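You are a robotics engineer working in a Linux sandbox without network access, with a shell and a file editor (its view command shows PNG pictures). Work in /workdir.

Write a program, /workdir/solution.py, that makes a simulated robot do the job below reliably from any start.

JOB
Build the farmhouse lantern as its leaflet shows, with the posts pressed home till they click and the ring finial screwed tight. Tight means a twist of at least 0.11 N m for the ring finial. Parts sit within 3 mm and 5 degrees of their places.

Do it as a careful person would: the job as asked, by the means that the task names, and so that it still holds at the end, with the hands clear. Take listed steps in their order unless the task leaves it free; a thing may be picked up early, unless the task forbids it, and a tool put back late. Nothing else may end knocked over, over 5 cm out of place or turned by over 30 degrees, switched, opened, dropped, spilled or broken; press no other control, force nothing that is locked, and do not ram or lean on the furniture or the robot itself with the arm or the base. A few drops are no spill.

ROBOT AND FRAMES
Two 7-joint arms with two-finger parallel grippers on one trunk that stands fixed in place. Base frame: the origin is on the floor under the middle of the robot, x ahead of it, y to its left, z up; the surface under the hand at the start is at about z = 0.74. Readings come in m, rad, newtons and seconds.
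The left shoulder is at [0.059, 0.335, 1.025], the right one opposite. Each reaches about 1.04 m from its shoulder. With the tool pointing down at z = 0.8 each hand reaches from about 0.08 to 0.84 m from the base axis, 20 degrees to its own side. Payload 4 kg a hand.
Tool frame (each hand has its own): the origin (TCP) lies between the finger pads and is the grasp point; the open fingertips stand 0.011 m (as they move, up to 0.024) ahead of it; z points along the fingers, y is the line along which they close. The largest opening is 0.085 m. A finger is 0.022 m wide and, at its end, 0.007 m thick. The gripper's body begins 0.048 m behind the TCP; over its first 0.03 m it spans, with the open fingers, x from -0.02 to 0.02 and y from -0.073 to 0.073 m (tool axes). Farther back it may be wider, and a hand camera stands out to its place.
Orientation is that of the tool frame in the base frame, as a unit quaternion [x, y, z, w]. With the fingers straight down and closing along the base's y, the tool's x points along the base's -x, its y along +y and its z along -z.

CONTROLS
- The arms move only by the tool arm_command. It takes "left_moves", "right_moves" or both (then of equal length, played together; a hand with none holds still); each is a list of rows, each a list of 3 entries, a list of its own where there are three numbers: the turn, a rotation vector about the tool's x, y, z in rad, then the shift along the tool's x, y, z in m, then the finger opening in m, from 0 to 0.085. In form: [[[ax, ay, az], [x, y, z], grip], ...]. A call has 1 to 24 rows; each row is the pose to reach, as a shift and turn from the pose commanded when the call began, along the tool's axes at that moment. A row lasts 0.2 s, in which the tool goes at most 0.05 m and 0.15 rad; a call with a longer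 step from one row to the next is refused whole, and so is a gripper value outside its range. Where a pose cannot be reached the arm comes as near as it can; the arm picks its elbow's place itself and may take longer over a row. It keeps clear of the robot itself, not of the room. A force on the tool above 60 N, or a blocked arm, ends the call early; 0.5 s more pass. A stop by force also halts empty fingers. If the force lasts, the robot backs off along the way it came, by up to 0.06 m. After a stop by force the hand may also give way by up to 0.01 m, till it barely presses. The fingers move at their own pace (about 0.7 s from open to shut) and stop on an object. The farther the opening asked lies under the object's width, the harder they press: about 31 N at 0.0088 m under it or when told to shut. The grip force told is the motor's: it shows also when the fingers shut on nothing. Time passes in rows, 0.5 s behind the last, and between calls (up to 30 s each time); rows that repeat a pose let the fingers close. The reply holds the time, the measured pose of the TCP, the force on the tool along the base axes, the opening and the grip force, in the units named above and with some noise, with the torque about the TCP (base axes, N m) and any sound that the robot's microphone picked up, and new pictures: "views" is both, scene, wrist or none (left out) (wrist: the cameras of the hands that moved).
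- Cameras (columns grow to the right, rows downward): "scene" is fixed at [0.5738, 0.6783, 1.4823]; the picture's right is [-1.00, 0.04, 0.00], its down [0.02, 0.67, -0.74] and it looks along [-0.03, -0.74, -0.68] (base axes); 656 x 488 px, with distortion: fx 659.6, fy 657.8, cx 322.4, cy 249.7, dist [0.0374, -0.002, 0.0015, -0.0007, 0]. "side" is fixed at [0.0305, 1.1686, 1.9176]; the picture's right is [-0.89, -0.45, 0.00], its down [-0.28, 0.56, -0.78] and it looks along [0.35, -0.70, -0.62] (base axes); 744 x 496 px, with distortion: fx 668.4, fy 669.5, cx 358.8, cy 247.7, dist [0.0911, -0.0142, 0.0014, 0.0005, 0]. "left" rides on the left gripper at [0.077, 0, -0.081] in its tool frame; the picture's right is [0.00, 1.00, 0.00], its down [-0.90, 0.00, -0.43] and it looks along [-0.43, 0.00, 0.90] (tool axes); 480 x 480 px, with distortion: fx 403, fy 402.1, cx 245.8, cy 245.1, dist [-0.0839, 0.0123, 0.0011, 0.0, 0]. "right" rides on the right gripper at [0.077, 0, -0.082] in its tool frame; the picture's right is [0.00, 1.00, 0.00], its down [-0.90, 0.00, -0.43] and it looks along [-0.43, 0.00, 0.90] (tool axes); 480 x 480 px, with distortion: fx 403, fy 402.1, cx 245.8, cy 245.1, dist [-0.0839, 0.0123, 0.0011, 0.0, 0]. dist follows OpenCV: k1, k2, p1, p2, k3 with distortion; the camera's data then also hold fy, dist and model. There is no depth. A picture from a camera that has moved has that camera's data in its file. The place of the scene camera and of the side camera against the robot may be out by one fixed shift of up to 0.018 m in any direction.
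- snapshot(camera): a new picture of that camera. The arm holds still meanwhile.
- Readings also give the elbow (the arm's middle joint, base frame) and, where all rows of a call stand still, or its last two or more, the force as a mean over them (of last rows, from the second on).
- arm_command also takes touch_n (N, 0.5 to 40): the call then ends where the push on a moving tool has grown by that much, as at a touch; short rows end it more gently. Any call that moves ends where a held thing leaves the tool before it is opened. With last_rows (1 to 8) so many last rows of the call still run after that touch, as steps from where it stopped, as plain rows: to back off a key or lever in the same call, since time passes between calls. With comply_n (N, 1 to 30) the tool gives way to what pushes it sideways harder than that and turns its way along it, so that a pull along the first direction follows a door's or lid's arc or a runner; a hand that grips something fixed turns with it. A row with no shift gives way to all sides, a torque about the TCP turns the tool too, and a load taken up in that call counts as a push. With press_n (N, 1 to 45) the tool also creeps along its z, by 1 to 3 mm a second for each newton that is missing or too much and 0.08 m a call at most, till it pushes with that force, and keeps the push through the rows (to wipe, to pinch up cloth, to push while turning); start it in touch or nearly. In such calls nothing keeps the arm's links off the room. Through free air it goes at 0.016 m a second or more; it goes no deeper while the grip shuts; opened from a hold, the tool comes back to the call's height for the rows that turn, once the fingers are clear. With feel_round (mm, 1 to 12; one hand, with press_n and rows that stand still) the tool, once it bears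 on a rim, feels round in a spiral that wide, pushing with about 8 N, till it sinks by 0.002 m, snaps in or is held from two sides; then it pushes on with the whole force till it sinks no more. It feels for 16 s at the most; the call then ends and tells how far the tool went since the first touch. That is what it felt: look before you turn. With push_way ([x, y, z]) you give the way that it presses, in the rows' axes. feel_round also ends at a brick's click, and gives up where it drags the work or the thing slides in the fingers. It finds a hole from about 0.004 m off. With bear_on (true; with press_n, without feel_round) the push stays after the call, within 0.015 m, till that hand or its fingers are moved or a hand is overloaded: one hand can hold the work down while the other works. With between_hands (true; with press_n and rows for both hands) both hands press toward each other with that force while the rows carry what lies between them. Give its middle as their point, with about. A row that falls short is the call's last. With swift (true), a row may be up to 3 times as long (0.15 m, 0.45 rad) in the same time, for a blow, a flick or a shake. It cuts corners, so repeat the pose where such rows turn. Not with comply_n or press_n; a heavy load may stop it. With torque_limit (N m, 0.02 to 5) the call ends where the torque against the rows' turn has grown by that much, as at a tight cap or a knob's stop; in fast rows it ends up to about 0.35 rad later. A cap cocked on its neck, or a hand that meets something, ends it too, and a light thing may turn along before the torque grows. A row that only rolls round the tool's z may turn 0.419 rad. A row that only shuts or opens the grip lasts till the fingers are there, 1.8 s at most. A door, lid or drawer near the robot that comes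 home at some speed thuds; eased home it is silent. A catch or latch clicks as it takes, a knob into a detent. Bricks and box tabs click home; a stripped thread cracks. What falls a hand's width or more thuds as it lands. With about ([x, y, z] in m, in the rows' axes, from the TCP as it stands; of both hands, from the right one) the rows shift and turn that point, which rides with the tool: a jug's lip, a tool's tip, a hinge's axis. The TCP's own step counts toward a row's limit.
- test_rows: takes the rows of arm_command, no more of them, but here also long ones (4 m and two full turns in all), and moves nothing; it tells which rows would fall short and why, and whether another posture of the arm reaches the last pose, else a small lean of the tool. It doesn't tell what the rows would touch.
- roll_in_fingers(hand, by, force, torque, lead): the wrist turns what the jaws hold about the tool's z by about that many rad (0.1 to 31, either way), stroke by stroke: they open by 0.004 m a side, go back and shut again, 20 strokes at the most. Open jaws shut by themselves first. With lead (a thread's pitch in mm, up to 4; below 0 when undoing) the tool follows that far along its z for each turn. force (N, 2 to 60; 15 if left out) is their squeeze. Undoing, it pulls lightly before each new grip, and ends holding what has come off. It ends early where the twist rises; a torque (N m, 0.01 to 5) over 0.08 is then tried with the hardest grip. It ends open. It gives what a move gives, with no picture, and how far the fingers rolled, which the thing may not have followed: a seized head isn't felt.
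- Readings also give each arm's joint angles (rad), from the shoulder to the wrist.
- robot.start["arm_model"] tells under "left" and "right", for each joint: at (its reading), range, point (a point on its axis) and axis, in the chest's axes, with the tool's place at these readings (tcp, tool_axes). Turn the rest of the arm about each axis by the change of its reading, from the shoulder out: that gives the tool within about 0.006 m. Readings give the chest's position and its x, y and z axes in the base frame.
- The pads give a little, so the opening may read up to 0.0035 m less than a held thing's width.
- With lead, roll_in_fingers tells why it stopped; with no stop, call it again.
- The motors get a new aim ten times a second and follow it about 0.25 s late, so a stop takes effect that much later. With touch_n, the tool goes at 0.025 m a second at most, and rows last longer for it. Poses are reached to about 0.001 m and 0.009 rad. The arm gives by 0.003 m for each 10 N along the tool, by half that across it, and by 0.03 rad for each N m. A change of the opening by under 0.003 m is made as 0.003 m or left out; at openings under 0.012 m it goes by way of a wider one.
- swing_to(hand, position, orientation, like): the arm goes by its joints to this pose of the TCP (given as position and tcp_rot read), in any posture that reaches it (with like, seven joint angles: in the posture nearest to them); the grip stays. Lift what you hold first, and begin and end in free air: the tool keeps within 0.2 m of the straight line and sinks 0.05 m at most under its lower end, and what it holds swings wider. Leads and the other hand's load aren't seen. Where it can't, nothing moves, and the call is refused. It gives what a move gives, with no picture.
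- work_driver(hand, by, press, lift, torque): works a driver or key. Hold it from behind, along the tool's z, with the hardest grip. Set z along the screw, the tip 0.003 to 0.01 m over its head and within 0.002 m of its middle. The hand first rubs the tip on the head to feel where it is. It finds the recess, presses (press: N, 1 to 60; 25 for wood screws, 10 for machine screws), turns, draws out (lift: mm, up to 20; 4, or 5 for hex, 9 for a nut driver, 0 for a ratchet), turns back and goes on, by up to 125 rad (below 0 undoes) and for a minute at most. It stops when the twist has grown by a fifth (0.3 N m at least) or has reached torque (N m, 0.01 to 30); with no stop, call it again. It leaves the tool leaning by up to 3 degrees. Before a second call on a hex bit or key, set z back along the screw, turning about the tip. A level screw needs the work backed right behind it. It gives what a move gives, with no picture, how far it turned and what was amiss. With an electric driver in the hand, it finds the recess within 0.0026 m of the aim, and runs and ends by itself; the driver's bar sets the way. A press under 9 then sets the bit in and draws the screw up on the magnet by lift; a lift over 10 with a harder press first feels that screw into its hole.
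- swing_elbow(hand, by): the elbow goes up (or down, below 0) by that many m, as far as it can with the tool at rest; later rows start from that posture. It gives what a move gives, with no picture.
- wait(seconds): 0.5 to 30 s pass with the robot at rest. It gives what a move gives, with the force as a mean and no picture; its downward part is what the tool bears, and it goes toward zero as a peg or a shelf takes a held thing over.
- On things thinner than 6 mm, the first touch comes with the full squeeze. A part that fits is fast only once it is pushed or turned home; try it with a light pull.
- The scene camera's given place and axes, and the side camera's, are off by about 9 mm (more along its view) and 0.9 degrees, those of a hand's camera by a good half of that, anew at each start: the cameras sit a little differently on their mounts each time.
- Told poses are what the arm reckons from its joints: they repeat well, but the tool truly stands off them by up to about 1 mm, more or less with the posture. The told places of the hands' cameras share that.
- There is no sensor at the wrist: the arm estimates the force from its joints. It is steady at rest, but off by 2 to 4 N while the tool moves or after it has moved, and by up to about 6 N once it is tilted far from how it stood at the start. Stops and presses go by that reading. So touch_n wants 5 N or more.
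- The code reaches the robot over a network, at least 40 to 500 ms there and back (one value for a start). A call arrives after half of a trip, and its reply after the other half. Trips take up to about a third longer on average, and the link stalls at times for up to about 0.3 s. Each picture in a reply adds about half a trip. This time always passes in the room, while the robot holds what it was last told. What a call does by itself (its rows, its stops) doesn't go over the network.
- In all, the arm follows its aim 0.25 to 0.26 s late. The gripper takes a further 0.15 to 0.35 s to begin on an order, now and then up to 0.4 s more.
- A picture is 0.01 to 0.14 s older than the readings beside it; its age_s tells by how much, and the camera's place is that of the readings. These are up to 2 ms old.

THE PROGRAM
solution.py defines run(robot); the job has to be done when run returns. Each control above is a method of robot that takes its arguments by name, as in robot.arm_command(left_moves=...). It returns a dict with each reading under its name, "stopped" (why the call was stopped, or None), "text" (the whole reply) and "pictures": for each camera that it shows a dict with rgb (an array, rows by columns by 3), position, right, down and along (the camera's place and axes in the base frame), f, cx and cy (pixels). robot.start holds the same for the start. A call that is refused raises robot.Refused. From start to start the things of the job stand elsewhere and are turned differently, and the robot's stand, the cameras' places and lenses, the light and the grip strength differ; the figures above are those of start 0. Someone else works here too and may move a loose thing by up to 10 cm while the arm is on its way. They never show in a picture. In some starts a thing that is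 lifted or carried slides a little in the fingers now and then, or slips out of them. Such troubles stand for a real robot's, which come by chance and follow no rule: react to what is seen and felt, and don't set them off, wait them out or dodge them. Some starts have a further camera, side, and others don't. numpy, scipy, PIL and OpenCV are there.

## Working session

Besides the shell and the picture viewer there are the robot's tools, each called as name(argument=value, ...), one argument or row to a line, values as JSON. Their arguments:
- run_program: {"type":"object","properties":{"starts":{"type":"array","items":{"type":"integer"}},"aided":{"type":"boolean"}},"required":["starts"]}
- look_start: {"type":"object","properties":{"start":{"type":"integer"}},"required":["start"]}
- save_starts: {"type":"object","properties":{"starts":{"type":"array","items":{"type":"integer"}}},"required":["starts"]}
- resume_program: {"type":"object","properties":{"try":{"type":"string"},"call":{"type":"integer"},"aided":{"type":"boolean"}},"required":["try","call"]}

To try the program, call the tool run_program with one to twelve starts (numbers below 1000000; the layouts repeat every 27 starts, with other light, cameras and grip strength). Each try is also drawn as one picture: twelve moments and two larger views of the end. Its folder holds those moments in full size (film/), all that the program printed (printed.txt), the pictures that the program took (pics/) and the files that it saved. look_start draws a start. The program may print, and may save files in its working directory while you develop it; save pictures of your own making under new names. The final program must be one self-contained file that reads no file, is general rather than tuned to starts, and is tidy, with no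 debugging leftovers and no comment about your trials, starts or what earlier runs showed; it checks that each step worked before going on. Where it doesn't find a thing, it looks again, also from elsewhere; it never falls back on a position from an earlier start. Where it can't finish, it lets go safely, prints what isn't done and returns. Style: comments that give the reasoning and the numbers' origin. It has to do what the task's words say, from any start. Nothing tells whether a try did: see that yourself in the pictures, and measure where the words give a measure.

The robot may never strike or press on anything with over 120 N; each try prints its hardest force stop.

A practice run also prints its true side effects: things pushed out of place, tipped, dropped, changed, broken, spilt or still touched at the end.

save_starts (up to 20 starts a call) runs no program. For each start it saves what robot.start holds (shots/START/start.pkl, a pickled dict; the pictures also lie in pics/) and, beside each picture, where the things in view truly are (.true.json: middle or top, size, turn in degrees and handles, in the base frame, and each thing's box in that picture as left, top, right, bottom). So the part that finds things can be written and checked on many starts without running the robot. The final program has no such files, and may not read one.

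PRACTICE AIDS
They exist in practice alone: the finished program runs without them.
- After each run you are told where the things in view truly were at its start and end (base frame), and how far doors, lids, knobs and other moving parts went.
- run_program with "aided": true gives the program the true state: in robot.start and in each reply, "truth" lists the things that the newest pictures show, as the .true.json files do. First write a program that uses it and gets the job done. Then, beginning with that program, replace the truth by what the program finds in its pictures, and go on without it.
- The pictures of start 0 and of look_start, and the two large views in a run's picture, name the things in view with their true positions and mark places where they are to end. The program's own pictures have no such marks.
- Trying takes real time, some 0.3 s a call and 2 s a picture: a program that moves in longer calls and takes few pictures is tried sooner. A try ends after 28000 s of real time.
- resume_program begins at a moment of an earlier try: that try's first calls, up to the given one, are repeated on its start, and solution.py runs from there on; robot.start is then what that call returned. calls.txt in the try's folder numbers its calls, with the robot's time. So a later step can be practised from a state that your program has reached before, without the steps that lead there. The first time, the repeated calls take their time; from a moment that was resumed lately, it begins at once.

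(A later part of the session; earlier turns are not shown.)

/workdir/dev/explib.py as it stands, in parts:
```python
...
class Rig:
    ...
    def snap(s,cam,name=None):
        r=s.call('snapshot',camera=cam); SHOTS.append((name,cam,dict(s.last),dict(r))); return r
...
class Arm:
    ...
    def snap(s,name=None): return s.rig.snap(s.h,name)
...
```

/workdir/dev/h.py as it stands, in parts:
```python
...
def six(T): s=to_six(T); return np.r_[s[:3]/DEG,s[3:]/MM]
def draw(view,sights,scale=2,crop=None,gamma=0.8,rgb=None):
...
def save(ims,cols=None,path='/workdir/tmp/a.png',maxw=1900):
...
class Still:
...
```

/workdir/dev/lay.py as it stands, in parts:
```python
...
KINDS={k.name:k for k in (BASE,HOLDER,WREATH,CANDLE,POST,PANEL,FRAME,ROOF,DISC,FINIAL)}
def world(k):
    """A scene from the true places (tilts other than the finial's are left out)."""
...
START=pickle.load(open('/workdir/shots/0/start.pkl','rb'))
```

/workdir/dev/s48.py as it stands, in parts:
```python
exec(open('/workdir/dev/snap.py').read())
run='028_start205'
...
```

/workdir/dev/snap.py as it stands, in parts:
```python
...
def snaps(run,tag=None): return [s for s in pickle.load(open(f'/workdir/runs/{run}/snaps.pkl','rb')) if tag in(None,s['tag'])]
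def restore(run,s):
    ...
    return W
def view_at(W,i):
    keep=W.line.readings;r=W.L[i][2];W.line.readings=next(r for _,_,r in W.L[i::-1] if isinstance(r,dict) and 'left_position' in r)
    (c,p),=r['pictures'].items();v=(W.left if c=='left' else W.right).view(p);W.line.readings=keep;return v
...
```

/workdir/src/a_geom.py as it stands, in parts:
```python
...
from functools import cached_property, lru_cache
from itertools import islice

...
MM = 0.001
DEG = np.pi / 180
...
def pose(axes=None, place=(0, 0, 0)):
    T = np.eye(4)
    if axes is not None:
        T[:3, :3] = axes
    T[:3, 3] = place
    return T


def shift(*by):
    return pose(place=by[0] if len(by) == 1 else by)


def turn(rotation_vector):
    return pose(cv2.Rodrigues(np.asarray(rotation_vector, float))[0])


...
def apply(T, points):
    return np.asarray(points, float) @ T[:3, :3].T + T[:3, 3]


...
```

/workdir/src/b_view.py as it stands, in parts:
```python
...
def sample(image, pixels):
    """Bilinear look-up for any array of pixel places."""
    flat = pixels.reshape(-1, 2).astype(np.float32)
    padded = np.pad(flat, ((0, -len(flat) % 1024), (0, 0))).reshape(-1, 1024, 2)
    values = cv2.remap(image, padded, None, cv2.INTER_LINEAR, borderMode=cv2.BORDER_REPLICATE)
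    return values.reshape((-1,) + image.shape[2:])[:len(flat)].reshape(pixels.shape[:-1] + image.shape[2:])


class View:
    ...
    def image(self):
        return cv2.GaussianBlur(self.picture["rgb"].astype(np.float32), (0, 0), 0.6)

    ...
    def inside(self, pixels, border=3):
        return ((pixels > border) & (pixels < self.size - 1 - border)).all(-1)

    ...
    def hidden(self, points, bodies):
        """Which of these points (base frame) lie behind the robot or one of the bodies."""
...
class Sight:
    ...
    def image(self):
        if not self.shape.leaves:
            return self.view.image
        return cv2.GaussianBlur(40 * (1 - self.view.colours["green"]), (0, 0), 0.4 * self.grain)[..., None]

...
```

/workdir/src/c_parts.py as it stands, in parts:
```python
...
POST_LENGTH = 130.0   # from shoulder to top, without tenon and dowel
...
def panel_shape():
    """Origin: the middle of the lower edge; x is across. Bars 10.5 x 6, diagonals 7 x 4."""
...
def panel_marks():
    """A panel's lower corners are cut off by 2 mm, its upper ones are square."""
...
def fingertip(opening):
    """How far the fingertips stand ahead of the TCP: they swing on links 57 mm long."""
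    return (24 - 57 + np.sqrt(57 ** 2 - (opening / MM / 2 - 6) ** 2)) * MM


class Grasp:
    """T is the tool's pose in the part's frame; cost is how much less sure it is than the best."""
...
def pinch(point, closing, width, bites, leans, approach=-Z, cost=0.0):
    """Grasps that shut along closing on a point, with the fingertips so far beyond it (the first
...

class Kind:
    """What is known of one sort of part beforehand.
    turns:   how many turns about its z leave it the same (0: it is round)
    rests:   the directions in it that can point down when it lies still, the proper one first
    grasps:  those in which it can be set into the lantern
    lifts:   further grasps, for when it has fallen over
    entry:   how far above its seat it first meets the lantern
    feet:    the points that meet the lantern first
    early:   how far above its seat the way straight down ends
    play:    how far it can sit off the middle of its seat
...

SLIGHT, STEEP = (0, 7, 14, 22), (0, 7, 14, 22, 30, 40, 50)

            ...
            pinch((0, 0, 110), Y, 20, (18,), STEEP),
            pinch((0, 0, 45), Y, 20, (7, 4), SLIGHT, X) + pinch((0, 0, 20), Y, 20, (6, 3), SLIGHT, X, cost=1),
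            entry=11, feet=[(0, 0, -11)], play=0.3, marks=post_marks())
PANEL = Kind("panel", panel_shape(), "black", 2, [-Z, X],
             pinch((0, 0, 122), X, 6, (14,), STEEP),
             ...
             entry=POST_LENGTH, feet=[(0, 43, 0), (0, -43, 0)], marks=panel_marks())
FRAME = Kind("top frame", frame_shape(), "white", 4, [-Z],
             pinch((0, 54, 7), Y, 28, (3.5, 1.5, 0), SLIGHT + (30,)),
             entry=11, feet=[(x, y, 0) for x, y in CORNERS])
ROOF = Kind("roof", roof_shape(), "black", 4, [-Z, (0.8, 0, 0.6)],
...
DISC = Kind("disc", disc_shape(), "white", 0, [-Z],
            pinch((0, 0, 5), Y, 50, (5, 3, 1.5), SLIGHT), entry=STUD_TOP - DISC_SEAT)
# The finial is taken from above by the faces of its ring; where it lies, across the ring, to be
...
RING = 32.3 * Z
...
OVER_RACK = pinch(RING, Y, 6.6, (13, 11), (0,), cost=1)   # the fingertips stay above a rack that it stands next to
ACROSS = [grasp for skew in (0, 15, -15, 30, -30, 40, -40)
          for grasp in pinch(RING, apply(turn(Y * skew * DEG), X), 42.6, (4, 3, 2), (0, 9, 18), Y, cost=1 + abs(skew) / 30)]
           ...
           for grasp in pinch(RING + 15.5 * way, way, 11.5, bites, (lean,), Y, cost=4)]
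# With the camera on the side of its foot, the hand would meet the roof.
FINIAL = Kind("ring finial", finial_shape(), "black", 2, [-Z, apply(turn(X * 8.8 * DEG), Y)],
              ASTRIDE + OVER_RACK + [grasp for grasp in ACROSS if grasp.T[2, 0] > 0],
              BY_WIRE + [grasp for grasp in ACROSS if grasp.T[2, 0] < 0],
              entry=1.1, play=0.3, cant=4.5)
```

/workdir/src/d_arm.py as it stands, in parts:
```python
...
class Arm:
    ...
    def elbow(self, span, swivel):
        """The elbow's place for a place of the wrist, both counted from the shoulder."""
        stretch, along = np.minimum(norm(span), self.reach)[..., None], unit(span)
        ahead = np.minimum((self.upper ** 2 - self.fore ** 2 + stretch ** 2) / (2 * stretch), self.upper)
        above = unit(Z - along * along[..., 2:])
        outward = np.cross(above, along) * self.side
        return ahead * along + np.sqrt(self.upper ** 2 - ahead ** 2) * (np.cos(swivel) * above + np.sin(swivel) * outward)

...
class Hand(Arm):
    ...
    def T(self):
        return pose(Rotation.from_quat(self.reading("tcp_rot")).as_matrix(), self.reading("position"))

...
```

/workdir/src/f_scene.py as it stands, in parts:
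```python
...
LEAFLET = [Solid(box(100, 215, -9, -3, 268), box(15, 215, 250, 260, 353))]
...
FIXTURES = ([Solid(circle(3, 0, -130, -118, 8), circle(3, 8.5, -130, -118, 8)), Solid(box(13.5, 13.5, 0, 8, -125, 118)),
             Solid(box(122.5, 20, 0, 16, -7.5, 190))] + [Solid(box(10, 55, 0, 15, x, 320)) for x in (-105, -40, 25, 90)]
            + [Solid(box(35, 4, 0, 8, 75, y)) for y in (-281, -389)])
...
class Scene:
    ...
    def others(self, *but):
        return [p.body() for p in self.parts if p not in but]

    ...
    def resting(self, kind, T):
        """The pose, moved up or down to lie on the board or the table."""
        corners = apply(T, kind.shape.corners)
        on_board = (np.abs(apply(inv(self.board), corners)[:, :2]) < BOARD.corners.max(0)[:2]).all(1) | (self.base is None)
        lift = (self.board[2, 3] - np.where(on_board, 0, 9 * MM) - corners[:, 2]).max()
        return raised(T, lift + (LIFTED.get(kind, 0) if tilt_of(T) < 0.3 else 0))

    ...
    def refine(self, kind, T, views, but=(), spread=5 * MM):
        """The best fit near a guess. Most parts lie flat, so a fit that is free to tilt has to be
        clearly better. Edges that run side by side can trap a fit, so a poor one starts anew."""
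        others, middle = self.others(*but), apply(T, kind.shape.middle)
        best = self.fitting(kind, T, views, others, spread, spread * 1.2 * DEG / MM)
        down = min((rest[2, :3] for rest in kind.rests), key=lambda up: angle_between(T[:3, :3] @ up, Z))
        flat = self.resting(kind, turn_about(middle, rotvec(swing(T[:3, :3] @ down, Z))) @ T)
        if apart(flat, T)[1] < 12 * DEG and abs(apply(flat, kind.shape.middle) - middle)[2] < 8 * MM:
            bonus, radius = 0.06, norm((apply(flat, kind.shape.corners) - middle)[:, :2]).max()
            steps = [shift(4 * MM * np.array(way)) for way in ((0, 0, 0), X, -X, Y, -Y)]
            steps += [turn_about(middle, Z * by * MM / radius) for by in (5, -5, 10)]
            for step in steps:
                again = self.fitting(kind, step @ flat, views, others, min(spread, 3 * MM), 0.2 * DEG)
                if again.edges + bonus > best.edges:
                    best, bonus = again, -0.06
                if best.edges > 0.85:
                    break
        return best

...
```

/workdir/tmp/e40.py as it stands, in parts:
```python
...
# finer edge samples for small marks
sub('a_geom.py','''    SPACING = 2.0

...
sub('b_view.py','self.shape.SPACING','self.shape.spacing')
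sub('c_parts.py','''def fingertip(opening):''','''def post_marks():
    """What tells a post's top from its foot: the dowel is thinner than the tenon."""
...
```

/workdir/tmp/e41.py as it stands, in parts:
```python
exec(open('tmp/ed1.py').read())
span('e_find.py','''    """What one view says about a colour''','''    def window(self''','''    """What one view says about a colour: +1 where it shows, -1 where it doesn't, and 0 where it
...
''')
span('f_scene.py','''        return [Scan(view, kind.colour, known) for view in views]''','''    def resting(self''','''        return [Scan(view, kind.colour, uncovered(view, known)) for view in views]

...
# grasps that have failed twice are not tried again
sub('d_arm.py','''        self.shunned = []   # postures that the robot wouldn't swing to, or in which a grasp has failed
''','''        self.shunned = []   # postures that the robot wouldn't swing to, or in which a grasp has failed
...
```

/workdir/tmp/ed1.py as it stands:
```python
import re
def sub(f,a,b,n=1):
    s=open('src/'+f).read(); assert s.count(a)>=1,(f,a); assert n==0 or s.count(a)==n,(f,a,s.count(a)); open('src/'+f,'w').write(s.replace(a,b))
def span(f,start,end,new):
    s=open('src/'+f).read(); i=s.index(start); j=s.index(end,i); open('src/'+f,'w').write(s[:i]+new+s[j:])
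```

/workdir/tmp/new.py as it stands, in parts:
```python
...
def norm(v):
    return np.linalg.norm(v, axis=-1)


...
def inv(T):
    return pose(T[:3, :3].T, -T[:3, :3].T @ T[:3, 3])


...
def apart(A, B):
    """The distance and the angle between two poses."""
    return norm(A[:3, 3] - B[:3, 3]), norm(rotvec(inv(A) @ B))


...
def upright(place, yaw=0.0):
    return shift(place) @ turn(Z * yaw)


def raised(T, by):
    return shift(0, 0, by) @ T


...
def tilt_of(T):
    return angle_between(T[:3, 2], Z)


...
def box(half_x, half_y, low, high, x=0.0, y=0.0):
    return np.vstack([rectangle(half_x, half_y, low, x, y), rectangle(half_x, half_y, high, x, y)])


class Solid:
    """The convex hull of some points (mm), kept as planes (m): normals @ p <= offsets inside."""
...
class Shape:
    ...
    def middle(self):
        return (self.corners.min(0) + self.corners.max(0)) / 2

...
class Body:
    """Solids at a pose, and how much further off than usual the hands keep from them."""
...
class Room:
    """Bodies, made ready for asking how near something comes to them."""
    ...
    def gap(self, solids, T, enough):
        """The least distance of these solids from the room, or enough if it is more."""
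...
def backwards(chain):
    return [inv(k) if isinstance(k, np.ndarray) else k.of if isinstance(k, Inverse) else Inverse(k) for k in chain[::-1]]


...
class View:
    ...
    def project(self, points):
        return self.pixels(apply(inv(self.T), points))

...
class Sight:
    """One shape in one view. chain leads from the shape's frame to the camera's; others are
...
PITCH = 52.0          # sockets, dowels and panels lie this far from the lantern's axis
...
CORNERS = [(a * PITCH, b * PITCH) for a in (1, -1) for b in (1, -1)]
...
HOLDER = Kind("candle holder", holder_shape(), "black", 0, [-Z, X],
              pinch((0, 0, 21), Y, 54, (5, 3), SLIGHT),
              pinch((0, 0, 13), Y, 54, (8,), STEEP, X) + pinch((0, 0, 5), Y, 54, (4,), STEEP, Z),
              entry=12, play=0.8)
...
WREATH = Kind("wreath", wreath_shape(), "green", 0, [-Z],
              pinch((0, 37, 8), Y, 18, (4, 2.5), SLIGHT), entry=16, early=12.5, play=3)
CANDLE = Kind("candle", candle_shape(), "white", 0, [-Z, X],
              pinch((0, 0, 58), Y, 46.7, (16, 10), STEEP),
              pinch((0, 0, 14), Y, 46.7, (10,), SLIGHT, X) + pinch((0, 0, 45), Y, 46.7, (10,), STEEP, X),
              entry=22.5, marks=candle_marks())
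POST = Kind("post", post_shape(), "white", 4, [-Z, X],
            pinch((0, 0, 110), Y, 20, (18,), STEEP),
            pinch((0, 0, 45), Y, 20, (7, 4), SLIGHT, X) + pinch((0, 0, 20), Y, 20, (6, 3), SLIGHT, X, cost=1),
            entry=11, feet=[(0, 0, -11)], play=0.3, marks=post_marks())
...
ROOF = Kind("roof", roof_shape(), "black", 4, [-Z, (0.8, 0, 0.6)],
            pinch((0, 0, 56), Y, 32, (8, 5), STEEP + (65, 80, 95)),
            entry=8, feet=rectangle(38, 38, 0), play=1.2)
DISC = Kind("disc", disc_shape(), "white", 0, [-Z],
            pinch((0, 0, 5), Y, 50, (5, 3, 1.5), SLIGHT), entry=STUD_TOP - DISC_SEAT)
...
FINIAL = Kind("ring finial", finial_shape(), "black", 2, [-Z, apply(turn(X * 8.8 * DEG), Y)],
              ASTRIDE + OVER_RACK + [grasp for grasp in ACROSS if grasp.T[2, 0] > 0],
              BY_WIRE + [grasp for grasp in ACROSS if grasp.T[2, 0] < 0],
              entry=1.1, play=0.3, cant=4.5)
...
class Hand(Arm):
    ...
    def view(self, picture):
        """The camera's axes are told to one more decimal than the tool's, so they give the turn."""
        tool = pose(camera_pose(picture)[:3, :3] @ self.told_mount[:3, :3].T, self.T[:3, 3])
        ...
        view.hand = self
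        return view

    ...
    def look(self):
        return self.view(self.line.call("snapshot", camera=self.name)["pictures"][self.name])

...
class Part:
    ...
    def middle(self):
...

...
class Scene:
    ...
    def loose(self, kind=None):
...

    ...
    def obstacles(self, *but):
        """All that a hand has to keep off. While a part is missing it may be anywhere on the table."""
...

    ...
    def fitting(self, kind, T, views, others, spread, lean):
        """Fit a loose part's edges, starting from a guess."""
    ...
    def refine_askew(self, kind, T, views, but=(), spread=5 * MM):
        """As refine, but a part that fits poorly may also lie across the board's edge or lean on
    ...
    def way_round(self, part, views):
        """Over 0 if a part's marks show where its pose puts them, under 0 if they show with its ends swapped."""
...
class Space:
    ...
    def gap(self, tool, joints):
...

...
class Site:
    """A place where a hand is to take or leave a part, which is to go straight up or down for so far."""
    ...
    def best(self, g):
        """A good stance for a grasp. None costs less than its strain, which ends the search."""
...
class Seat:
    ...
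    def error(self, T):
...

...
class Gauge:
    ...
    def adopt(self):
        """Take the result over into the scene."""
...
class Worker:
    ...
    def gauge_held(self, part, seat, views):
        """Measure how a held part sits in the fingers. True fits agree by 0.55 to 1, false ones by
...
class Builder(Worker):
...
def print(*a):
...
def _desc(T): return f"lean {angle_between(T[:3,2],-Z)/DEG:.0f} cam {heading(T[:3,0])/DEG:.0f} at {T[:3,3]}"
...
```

```bash
cd /workdir; cat > dev/s49.py <<'E'
exec(open('/workdir/dev/snap.py').read())
ims=[]
for r in (214,223,228,234,220,224,232):
    run=f'029_start{r}';s=snaps(run,'aside')[-1];W=restore(run,s);p=W.part
    c=[s for s in snaps(run,'check')][-1];n=c['n']
    idx=[i for i in range(n,0,-1) if W.L[i][0]=='snapshot'][:2]
    v=view_at(W,idx[1] if r!=234 else idx[0]);print(r,s['n'],p.kind.name,six(inv(W.scene.board)@p.T),idx)
    im=v.picture['rgb'].copy();cv2.putText(im,str(r),(5,20),0,0.7,(255,0,0),2);ims.append(im)
save(ims,4)
E
sed -i 's/^def view_at(W,i):/def rgb_of(run,i):\n    import glob as g;return None\ndef view_at(W,i):/' dev/snap.py; OMP_NUM_THREADS=1 python3 dev/s49.py
```

```text
214 673 panel [  1.278  88.929  14.758 -18.208 117.615   9.507] [660, 657]
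223 534 panel [ 60.323  76.395 -69.233 179.41  491.841  -1.796] [520, 517]
228 520 panel [ 125.57    25.297 -123.576   27.276  144.909   13.397] [507, 504]
234 591 panel [ -5.632  89.977 -96.014 -54.172 107.202  49.915] [466, 464]
220 724 disc [ -0.112   1.605   1.693 -59.908  99.697  -0.476] [710, 707]
224 613 ring finial [ -97.931  -15.119   12.975  -49.774 -118.434   10.759] [600, 597]
232 657 ring finial [-91.587  32.472 -95.23  -79.695  80.073   8.821] [643, 640]
```

View /workdir/tmp/a.png

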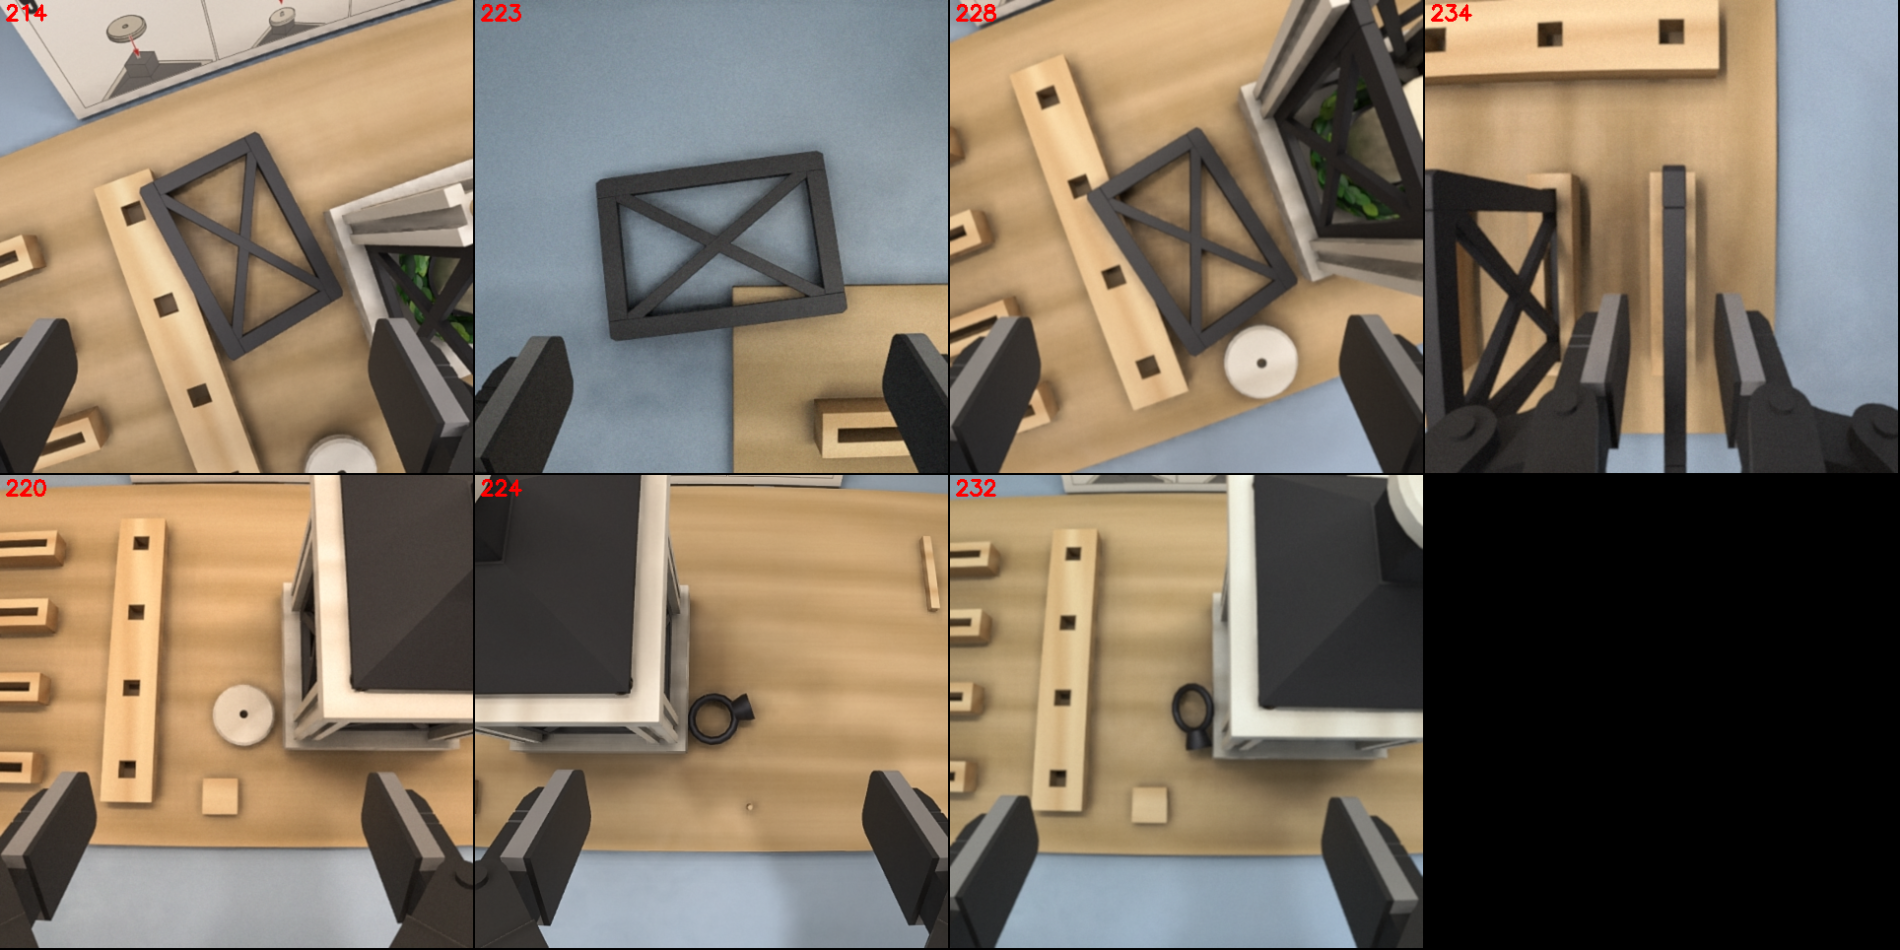

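```bash
cd /workdir; sed -i '/^def rgb_of/,+1d' dev/snap.py; cat > tmp/e2.py <<'E'
exec(open('tmp/ed1.py').read())
sub('d_arm.py','np.sqrt(self.upper ** 2 - ahead ** 2)','np.sqrt(np.maximum(self.upper ** 2 - ahead ** 2, 0))')
sub('c_parts.py','''class Kind:
''','''def nip(point, closing, width, bites, leans, approach, cost):
    """As pinch, for something flat on the board and a hand that leans far: only one corner of the
    22 mm wide pads gets down to it, so the bite counts to that corner."""
    grasps = []
    for lean, (rank, bite), sign in product_of(np.array(leans) * DEG, enumerate(bites), (1, -1)):
        corner = (bite * np.tan(lean) - min(bite / max(np.tan(lean), 1e-6), 22 * np.cos(lean))) / 2
        leant = shift(sign * corner * MM, 0, bite * MM) @ turn(Y * sign * lean) @ shift(sign * 11 * MM, 0, -fingertip(width * MM))
        grasps += [Grasp(pose(np.c_[np.cross(way, approach), way, approach], np.array(point) * MM) @ leant, width * MM, cost + 0.5 * rank + 2 * lean)
                   for way in (closing, -closing) if lean or sign > 0]
    return grasps


class Kind:
''')
sub('a_geom.py','from itertools import islice','from itertools import islice, product as product_of')
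sub('c_parts.py','''SLIGHT, STEEP = (0, 7, 14, 22), (0, 7, 14, 22, 30, 40, 50)''','''SLIGHT, STEEP, FAR = (0, 7, 14, 22), (0, 7, 14, 22, 30, 40, 50), (15, 30, 45, 60)''')
sub('c_parts.py','''            pinch((0, 0, 45), Y, 20, (7, 4), SLIGHT, X) + pinch((0, 0, 20), Y, 20, (6, 3), SLIGHT, X, cost=1),
''','''            pinch((0, 0, 45), Y, 20, (7, 4), SLIGHT, X) + pinch((0, 0, 20), Y, 20, (6, 3), SLIGHT, X, cost=1)
            + [grasp for z in (15, 45, 85, 115) for grasp in nip((0, 0, z), Y, 20, (7,), (0,) + FAR, X, cost=2)],
''')
span('c_parts.py','PANEL = Kind(','FRAME = Kind(','''# A panel that lies is lifted by a bar, with one finger in a window; one that is on edge, by the faces of a bar.
BY_BAR = [grasp for point, closing in [((0, 0, z), Z) for z in (5, 124)] + [((0, y, z), Y) for y in (40.5, -40.5) for z in (50, 80)]
          for grasp in nip(point, closing, 10, (2, 1), (0,) + FAR, X, cost=(closing is Z) + 0.5 * (point[2] > 64))]
ON_EDGE = [grasp for point, approach in [((0, 0, 5), Z)] + [((0, 40.5, z), -Y) for z in (15, 55, 110)]
           for grasp in pinch(point, X, 6, (6,), (0, 15, 30, 45), approach, cost=1)]
PANEL = Kind("panel", panel_shape(), "black", 2, [-Z, X],
             pinch((0, 0, 122), X, 6, (14,), STEEP), BY_BAR + ON_EDGE,
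             entry=POST_LENGTH, feet=[(0, 43, 0), (0, -43, 0)], marks=panel_marks())
''')
sub('c_parts.py','''             pinch((0, 54, 7), Y, 28, (3.5, 1.5, 0), SLIGHT + (30,)),
''','''             pinch((0, 54, 7), Y, 28, (3.5, 1.5, 0), SLIGHT + (30,)), nip((0, 54, 6), Y, 28, (4,), FAR, -Z, cost=2),
''')
sub('c_parts.py','''            pinch((0, 0, 5), Y, 50, (5, 3, 1.5), SLIGHT), entry=''','''            pinch((0, 0, 5), Y, 50, (5, 3, 1.5), SLIGHT), nip((0, 0, 5), Y, 50, (3, 2), FAR, -Z, cost=2),
            entry=''')
span('c_parts.py','ACROSS = [grasp','# With the camera on the side of its foot','''SKEWS = {skew: apply(turn(Y * skew * DEG), X) for skew in (0, 15, -15, 30, -30, 40, -40)}
ACROSS = [grasp for skew, way in SKEWS.items() for grasp in pinch(RING, way, 42.6, (4, 3, 2), (0, 9, 18), Y, cost=1 + abs(skew) / 30)]
BY_RIM = [grasp for skew, way in SKEWS.items() for grasp in nip(RING, way, 42.6, (4, 3), FAR[1:], Y, cost=2 + abs(skew) / 30)]
# In a tight corner it is lifted by the wire, with one finger in the ring. A whole pad bears on its
# two edges there, and both have to reach 2 mm past the wire's middle, or they squeeze the ring out.
BY_WIRE = [grasp for way in (apply(turn(Y * skew * DEG), Z) for skew in range(-120, 121, 30))
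           for grasp in nip(RING + 15.5 * way, way, 11.5, (4, 3, 2.2), (0,), Y, cost=4)
           + nip(RING + 18 * way, way, 7.5, (3.5, 2.2), FAR[1:], Y, cost=4)]
''')
sub('c_parts.py','''              BY_WIRE + [grasp for grasp in ACROSS if grasp.T[2, 0] < 0],''','''              BY_RIM + BY_WIRE + [grasp for grasp in ACROSS if grasp.T[2, 0] < 0],''')
E
python3 tmp/e2.py; grep -n "def product" src/*.py; cat > dev/s50.py <<'E'
exec(open('/workdir/dev/snap.py').read())
def lifts(W,p,bodies=None,G=None):
    L=[];G=G or p.kind.lifts
    for h in W.hands:
        site=Site(h,p.kind,G,p.T,20*MM,bodies or W.scene.obstacles(p))
        for g,gr in enumerate(G):
            b=site.best(g)
            if b: L.append((round(gr.cost+b.cost,1),round(gr.cost,1),h.name,round(gr.width/MM,1),_desc(b.T@gr.T)))
    return sorted(L)
if __name__=='__main__':
  for r,k in ((214,0),(214,-1),(223,-1),(228,-1),(234,-1),(220,-1),(224,-1),(232,-1)):
    run=f'029_start{r}';s=snaps(run,'aside')[k];W=restore(run,s);p=W.part;W.scene.wary=False;t=time.time()
    L=lifts(W,p);print(r,p.kind.name,len(p.kind.lifts),len(L),round(time.time()-t,1),'x',p.T[:3,0],'z',p.T[:3,2])
    for l in L[:3]: print('   ',*l)
    if r==214 and k==0:
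        for l in lifts(W,p,W.scene.obstacles(p,*W.scene.loose(FRAME)))[:3]: print('   no frame',*l)
E
OMP_NUM_THREADS=1 python3 dev/s50.py
```

```text
src/b_view.py:26:def product(chain):
214 ring finial 654 27 1.2 x [-0.934  0.358 -0.   ] z [-0.353 -0.923 -0.153]
    7.3 5.1 right 42.6 lean 52 cam 81 at [ 0.709 -0.372  0.774]
    7.5 6.1 right 7.5 lean 38 cam 95 at [ 0.724 -0.372  0.78 ]
    7.6 5.5 right 7.5 lean 39 cam -111 at [ 0.689 -0.381  0.778]
   no frame 7.3 5.1 right 42.6 lean 52 cam 81 at [ 0.709 -0.372  0.774]
   no frame 7.5 6.1 right 7.5 lean 38 cam 95 at [ 0.724 -0.372  0.78 ]
   no frame 7.6 5.5 right 7.5 lean 39 cam -111 at [ 0.689 -0.381  0.778]
214 panel 298 47 5.4 x [-0.003  0.178 -0.984] z [0.989 0.148 0.024]
    1.9 1.5 right 10.0 lean 5 cam 98 at [ 0.617 -0.002  0.782]
    2.2 2.0 right 10.0 lean 20 cam 98 at [0.616 0.002 0.783]
    2.3 2.0 right 10.0 lean 5 cam 98 at [ 0.617 -0.004  0.783]
223 panel 298 40 0.8 x [-0.111 -0.023 -0.994] z [ 0.119 -0.993  0.009]
    2.1 2.0 left 10.0 lean 24 cam 7 at [0.811 0.322 0.771]
    2.6 1.5 left 10.0 lean 9 cam 7 at [0.815 0.322 0.77 ]
    2.6 2.5 left 10.0 lean 24 cam 7 at [0.811 0.322 0.772]
228 panel 298 14 1.7 x [-0.004  0.176 -0.984] z [-0.974 -0.222 -0.036]
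    2.3 2.0 left 10.0 lean 20 cam -78 at [0.702 0.128 0.786]
    2.5 2.0 left 10.0 lean 20 cam 102 at [0.702 0.128 0.786]
    2.7 1.5 left 10.0 lean 5 cam 103 at [0.703 0.124 0.785]
234 panel 298 30 3.0 x [-0.662 -0.593 -0.458] z [ 0.562 -0.797  0.22 ]
    1.8 1.4 right 6.0 lean 39 cam 117 at [0.554 0.028 0.851]
    2.2 2.0 left 10.0 lean 34 cam 27 at [0.594 0.052 0.814]
    2.6 2.4 left 6.0 lean 51 cam -72 at [0.553 0.031 0.849]
220 disc 74 8 2.6 x [ 0.999  0.03  -0.028] z [0.028 0.002 1.   ]
    5.2 3.5 left 50.0 lean 31 cam 78 at [0.621 0.037 0.774]
    5.2 3.5 left 50.0 lean 31 cam 78 at [0.621 0.037 0.774]
    5.7 4.1 left 50.0 lean 46 cam 78 at [0.622 0.042 0.773]
224 ring finial 654 22 2.0 x [ 0.953  0.303 -0.   ] z [-0.299  0.942 -0.153]
    7.0 5.1 right 42.6 lean 52 cam -84 at [ 0.62  -0.162  0.774]
    7.8 5.6 right 7.5 lean 36 cam -72 at [ 0.605 -0.164  0.777]
    7.8 5.6 right 7.5 lean 38 cam -46 at [ 0.614 -0.169  0.778]
232 ring finial 654 10 1.2 x [ 0.061 -0.762  0.645] z [0.976 0.182 0.123]
    6.7 5.0 left 11.5 lean 41 cam 95 at [0.642 0.137 0.78 ]
    7.0 4.0 left 11.5 lean 41 cam 95 at [0.642 0.136 0.778]
    7.1 4.5 left 11.5 lean 41 cam 95 at [0.642 0.137 0.779]
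```

```bash
cd /workdir; grep -i "finial" runs/029_start214/log.txt | head -12 | cut -c1-200; ls runs | grep -E "start(25|52|79|106|133|160|187)$"; cat > dev/s51.py <<'E'
exec(open('/workdir/dev/snap.py').read())
run='029_start214';s=snaps(run,'aside')[0];W=restore(run,s);p=W.part;ims=[]
for i in range(5,s['n']+60):
    if W.L[i][0]!='snapshot': continue
    v=view_at(W,i);px=v.project(p.middle[None]);d=norm(v.T[:3,3]-p.middle)
    if (np.abs(px-240)<200).all() and d<0.5:
        S=Sight(v,p.kind.shape,backwards(v.chain)+[p.T]);x,y=px[0].astype(int);r=int(22/d);ims.append((d,i,cv2.resize(draw(v,[S],6,(max(x-r,0),max(y-r,0),x+r,y+r),0.6),(450,450))))
ims.sort(key=lambda t:t[0]);print([(round(d,2),i) for d,i,_ in ims]);save([t[2] for t in ims[:4]])
E
OMP_NUM_THREADS=1 python3 dev/s51.py
```

```text
[18 61s]      seek ring finial 1 3.8s [ 0.71 -0.38  0.76] tilt 99 vs truth [ 0.6 -0.7 -4.4] tilt 98.8/89
[188 423s] making room round the base: the ring finial can't be put on a bare spot
[200 462s] making room round the base: the ring finial can't be put on a bare spot
[212 500s] making room round the base: the ring finial can't be put on a bare spot
021_start133
022_start133
[(np.float64(0.43), 69), (np.float64(0.46), 182), (np.float64(0.46), 196), (np.float64(0.46), 208), (np.float64(0.49), 95), (np.float64(0.49), 103), (np.float64(0.49), 99), (np.float64(0.49), 91)]
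```

View /workdir/tmp/a.png

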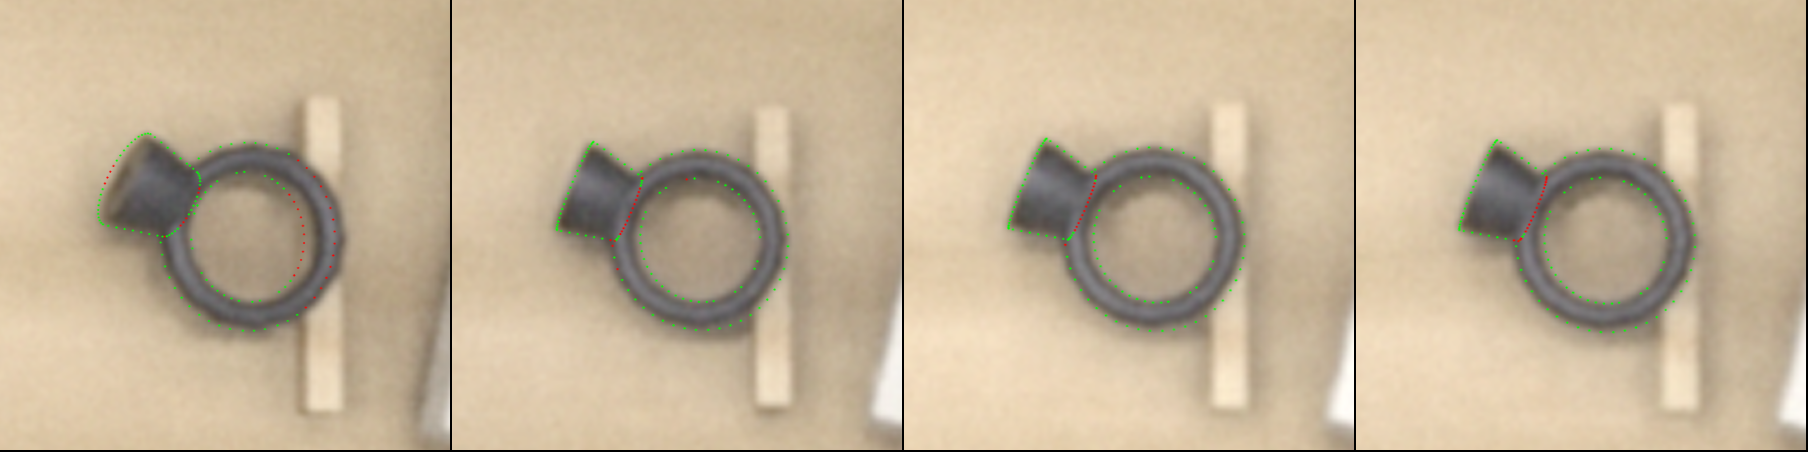

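```bash
cd /workdir; cat > tmp/e2.py <<'E'
exec(open('tmp/ed1.py').read())
sub('f_scene.py','''        if apart(flat, T)[1] < 12 * DEG and abs(apply(flat, kind.shape.middle) - middle)[2] < 8 * MM:
''','''        on_fixture = tilt_of(flat) > 30 * DEG and Room([Body(FIXTURES, self.board)]).gap(kind.shape.solids, flat, 0.0) < -2 * MM
        if apart(flat, T)[1] < 12 * DEG and abs(apply(flat, kind.shape.middle) - middle)[2] < 8 * MM and not on_fixture:
''')
E
python3 tmp/e2.py; cat > dev/s52.py <<'E'
exec(open('/workdir/dev/lay.py').read())
rng=np.random.default_rng(int(sys.argv[2]));kind={k.name.split()[-1]:k for k in KINDS.values()}[sys.argv[1]]
W=Builder(Still(START))
ORDER=[(HOLDER,shift(0,0,-.012)),(WREATH,np.eye(4)),(CANDLE,shift(0,0,-.008))]+[(POST,shift(x*MM,y*MM,0)) for x,y in CORNERS]+[(PANEL,turn(s*DEG*Z)@shift(PITCH*MM*X)) for s in (0,-90,90,180)]+[(FRAME,shift(0,0,.13)),(ROOF,shift(0,0,.134)),(DISC,shift(0,0,.2)),(FINIAL,np.eye(4))]
def case():
    while True:
        k=rng.integers(27);sc=world(k);n=rng.choice([i for i,(kk,_) in enumerate(ORDER) if kk is kind])
        for kk,T in ORDER[:n]:
            p=sc.loose(kk)[rng.integers(len(sc.loose(kk)))];p.host=sc.base;p.local=T
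        p=sc.loose(kind)[0];rest=kind.rests[-1] if kind is not ROOF else kind.rests[0]
        at=sc.base.T[:3,3]+[rng.uniform(-.2,.2),rng.uniform(-.3,.3),0]
        p.local=sc.resting(kind,upright(at,rng.uniform(0,6.3))@rest@shift(-kind.shape.middle))
        if kind is DISC: p.local=raised(p.local,-8*MM)
        if Room(sc.others(p)+[Body(FIXTURES,sc.board),Body(LEAFLET,sc.board),Body([Solid(box(68,68,-24,130))],sc.base.T)]).gap(kind.shape.solids,p.T,0.1)>0: return k,sc,p
def liftable(sc,p):
    sites=[Site(h,kind,kind.lifts,p.T,20*MM,sc.obstacles(p)) for h in W.hands]
    return any(s.best(g) for g in range(len(kind.lifts)) for s in sites)
if __name__=='__main__':
    bad=[];N=int(sys.argv[3]);t=time.time()
    for i in range(N):
        k,sc,p=case()
        if not liftable(sc,p): bad.append(np.round((p.middle-sc.base.T[:3,3])[:2]*1000).astype(int).tolist()+[round(sc.base.T[0,3],2)])
    print(kind.name,len(bad),'of',N,round(time.time()-t),'s',sorted(bad))
E
export OMP_NUM_THREADS=1; (for k in disc panel frame; do timeout 250 python3 dev/s52.py $k 0 80; done > tmp/m0.txt 2>&1 & for k in finial post roof; do timeout 250 python3 dev/s52.py $k 0 80; done > tmp/m1.txt 2>&1; wait); cat tmp/m0.txt tmp/m1.txt
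```

```text
disc 3 of 80 34 s [[103, 8, np.float64(0.61)], [109, 1, np.float64(0.66)], [132, 14, np.float64(0.66)]]
panel 0 of 80 9 s []
top frame 0 of 80 7 s []
ring finial 3 of 80 17 s [[109, 1, np.float64(0.66)], [141, 90, np.float64(0.66)], [144, -19, np.float64(0.61)]]
post 8 of 80 9 s [[-16, 153, np.float64(0.66)], [45, 227, np.float64(0.66)], [116, 64, np.float64(0.66)], [130, -28, np.float64(0.66)], [136, -67, np.float64(0.66)], [144, 234, np.float64(0.61)], [150, 265, np.float64(0.66)], [165, 194, np.float64(0.66)]]
roof 0 of 80 9 s []
```

```bash
cd /workdir; cat > dev/s53.py <<'E'
exec(open('/workdir/dev/snap.py').read())
import os
for run in sys.argv[1:]:
    out=[];last=None
    for s in snaps(run,'held'):
        name=s['parts'][s['part']][0]
        if name not in('post','panel','candle'): continue
        key=(name,sum(1 for p in s['parts'] if p[1]=='base'),s['part'])
        W=restore(run,s);p=W.part;n=s['n']
        if key==last: continue
        if not (W.L[n][0]=='snapshot' and W.L[n-1][0]=='snapshot'): continue
        views=[view_at(W,n-1),view_at(W,n)]
        if views[0].hand is not p.host: continue
        if W.seat.error(p.T)[2,3]>0.2 or tilt_of(p.T)>0.5: continue
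        last=key
        try: W.gauge_held(p,W.seat,views).adopt()
        except Mishap: continue
        out.append(f"{name[:3]}{n}:"+'/'.join(f'{W.scene.way_round(p,[v]):.0f}' for v in views))
    print(run,' '.join(out))
E
export OMP_NUM_THREADS=1; (python3 dev/s53.py 029_start217 029_start219 029_start222 028_start205 > tmp/m0.txt 2>&1 & python3 dev/s53.py 029_start232 029_start218 029_start223 028_start211  > tmp/m1.txt 2>&1; wait); cat tmp/m0.txt tmp/m1.txt; grep -h "way_round" runs/029*/log.txt | awk '{print $4,$5,$NF}' | tr '\n' ';' | cut -c1-2500
```

```text
029_start217 can89:-2/0 pos119:9/5 pos173:9/6 pos228:17/2 pos320:-16/1
029_start219 can165:-1/0 pos193:9/3 pos259:5/3 pos305:15/5 pos359:29/-2 pan396:-1/1 pan427:-0/-1 pan452:-0/-1 pan478:0/-2
029_start222 can153:3/0 pos181:22/0 pos214:9/0 pos249:9/2 pos328:23/6 pan361:-2/1 pan390:-1/-2 pan415:-0/-1 pan441:-1/-1
028_start205 can116:7/1 pos144:6/0 pos203:6/5 pos236:7/4 pos291:-15/1
029_start232 can95:5/1 pos124:23/11 pos157:26/4 pos220:27/1 pos253:24/6 pan299:-0/1 pan329:-0/-1 pan355:-0/-1 pan382:1/-2
029_start218 can166:8/0 pos191:26/1 pos228:18/3 pos265:33/2 pos313:29/3 pan354:-1/-1 pan384:-0/-0 pan409:-1/-2 pan437:-0/-2
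029_start223 can114:6/3 pos142:14/-3 pos179:25/2 pos215:15/1 pos248:11/-1 pan296:-0/0 pan325:1/-1 pan384:-1/0
028_start211 can133:-8/0 pos204:10/5 pos237:8/7 pos272:16/2 pos305:10/11 pan343:0/1 pan381:-0/-0 pan408:-0/-2 pan444:-1/-1
candle -9.7 101.7/80;candle 4.8 78.8/80;candle -1.7 78.9/80;candle -2.0 79.5/80;panel 0.2 88.6/89;panel -0.9 91.4/89;panel 0.4 88.6/89;panel 0.4 88.6/89;panel 0.4 88.6/89;post -6.1 72.0/72;post 5.8 108.0/72;post 2.5 108.6/72;post -1.7 108.3/72;candle -12.1 90.1/90;candle 6.3 89.8/90;candle 6.0 89.9/90;candle 3.0 90.0/90;post 23.5 90.0/90;post 17.1 90.0/90;post 25.0 90.0/90;post 23.9 90.0/90;candle 12.0 89.9/90;candle 3.4 90.0/90;candle -3.4 89.9/90;candle 0.0 90.0/90;post -26.1 85.7/95;post 24.6 94.6/95;post 29.4 94.5/95;post 26.7 94.5/95;panel 0.5 89.4/91;panel 1.1 89.5/91;panel -0.8 90.5/91;panel 0.5 89.5/91;panel -0.1 88.0/92;panel -1.2 92.0/92;panel 0.4 88.0/92;panel -0.1 88.0/92;panel 0.7 77.2/77;
```

```bash
cd /workdir; grep -n "def sample" -A8 src/b_view.py; grep -n "def matched" -B1 -A10 src/b_view.py; cat > dev/s54.py <<'E'
exec(open('/workdir/dev/snap.py').read())
def shade(view,T,others):
    out=[]
    for z,way in ((129,-1),(0,1)):
        for side in (1,-1):
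            pts=apply(T,np.array([[(x,side*(45.5-i),z+way*i) for x in (3,-3)] for i in (0.5,3.5,-2.5)])*MM)
            px=view.project(pts)
            if not view.inside(px).all() or view.hidden(pts.reshape(-1,3),others).any(): out.append(np.nan);continue
            tip,bar,bg=sample(view.image.mean(2),px).max(1)
            out.append((bg-tip)/(bg-bar) if bg>1.3*bar else np.nan)
    return np.array(out)
for run in sys.argv[1:]:
    seen=set()
    for s in snaps(run,'check'):
        if s['parts'][s['part']][0]!='panel' or tilt_of(s['parts'][s['part']][2])<0.6: continue
        W=restore(run,s);p=W.part;n=s['n'];others=W.scene.others(p)
        idx=[i for i in range(n,n-6,-1) if W.L[i][0]=='snapshot'][:2]
        views=[view_at(W,i) for i in idx];T0=W.scene.refine_askew(PANEL,p.T,views,[p],2.5*MM).T
        if len(seen)>1: continue
        seen.add(n)
        for v in views:
            T=W.scene.fitting(PANEL,T0,[v],others,1.5*MM,1*DEG).T
            sh=shade(v,T,others);print(run,n,round(norm(v.T[:3,3]-p.middle),2),round(tilt_of(T)/DEG,1),sh,round(np.nanmean(sh[:2])-np.nanmean(sh[2:]),2))
E
OMP_NUM_THREADS=1 python3 dev/s54.py 029_start214 029_start223 029_start228 029_start234 2>&1 | grep -v Warn; grep -l "panel.*FORCED" runs/02[3-8]*/log.txt
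```

```text
51:def sample(image, pixels):
52-    """Bilinear look-up for any array of pixel places."""
53-    flat = pixels.reshape(-1, 2).astype(np.float32)
54-    padded = np.pad(flat, ((0, -len(flat) % 1024), (0, 0))).reshape(-1, 1024, 2)
55-    values = cv2.remap(image, padded, None, cv2.INTER_LINEAR, borderMode=cv2.BORDER_REPLICATE)
56-    return values.reshape((-1,) + image.shape[2:])[:len(flat)].reshape(pixels.shape[:-1] + image.shape[2:])
57-
58-
59-class View:
186-
187:    def matched(self, within):
188-        """The votes of the samples that lie on an edge, and the votes of all that should show."""
189-        if not len(self.samples):
190-            return 0.0, 0.0
191-        self.measure(within + 1)
192-        return float(self.vote @ ((np.abs(self.offset) < within) & (self.clear > 0.25))), float(self.vote.sum())
193-
194-
195-def agreement(sights, within=1.2):
196-    """The share of the expected edges that the pictures show; a mere glimpse counts for little."""
197-    hits, total = np.sum([(0.0, 0.0)] + [sight.matched(within) for sight in sights], 0)
  sh=shade(v,T,others);print(run,n,round(norm(v.T[:3,3]-p.middle),2),round(tilt_of(T)/DEG,1),sh,round(np.nanmean(sh[:2])-np.nanmean(sh[2:]),2))
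029_start214 407 0.27 88.5 [0.097 0.324   nan 0.644] -0.43
029_start214 407 0.27 88.7 [0.122 0.089 0.066 0.13 ] 0.01
029_start214 439 0.27 91.6 [0.521   nan 0.219 0.098] 0.36
029_start214 439 0.27 91.4 [ 0.139 -0.092  0.178  0.137] -0.13
029_start223 365 0.22 89.4 [0.16  0.084 0.134 0.913] -0.4
029_start223 365 0.27 89.4 [0.259 0.195 0.165 0.13 ] 0.08
029_start223 426 0.22 89.4 [0.138 0.059 0.104 0.684] -0.3
029_start223 426 0.22 89.4 [0.247 0.179 0.164 0.136] 0.06
029_start228 397 0.27 87.9 [  nan 0.25    nan 0.698] -0.45
029_start228 397 0.27 87.8 [  nan 0.174 0.147 0.212] -0.0
029_start228 418 0.27 92.1 [0.641   nan 0.256   nan] 0.38
029_start228 418 0.22 91.8 [ 0.078 -0.04   0.124    nan] -0.11
029_start234 387 0.22 77.1 [  nan   nan 0.343 0.158] nan
029_start234 387 0.22 77.3 [  nan 0.103 0.339 0.209] -0.17
runs/028_start203/log.txt
runs/028_start204/log.txt
```

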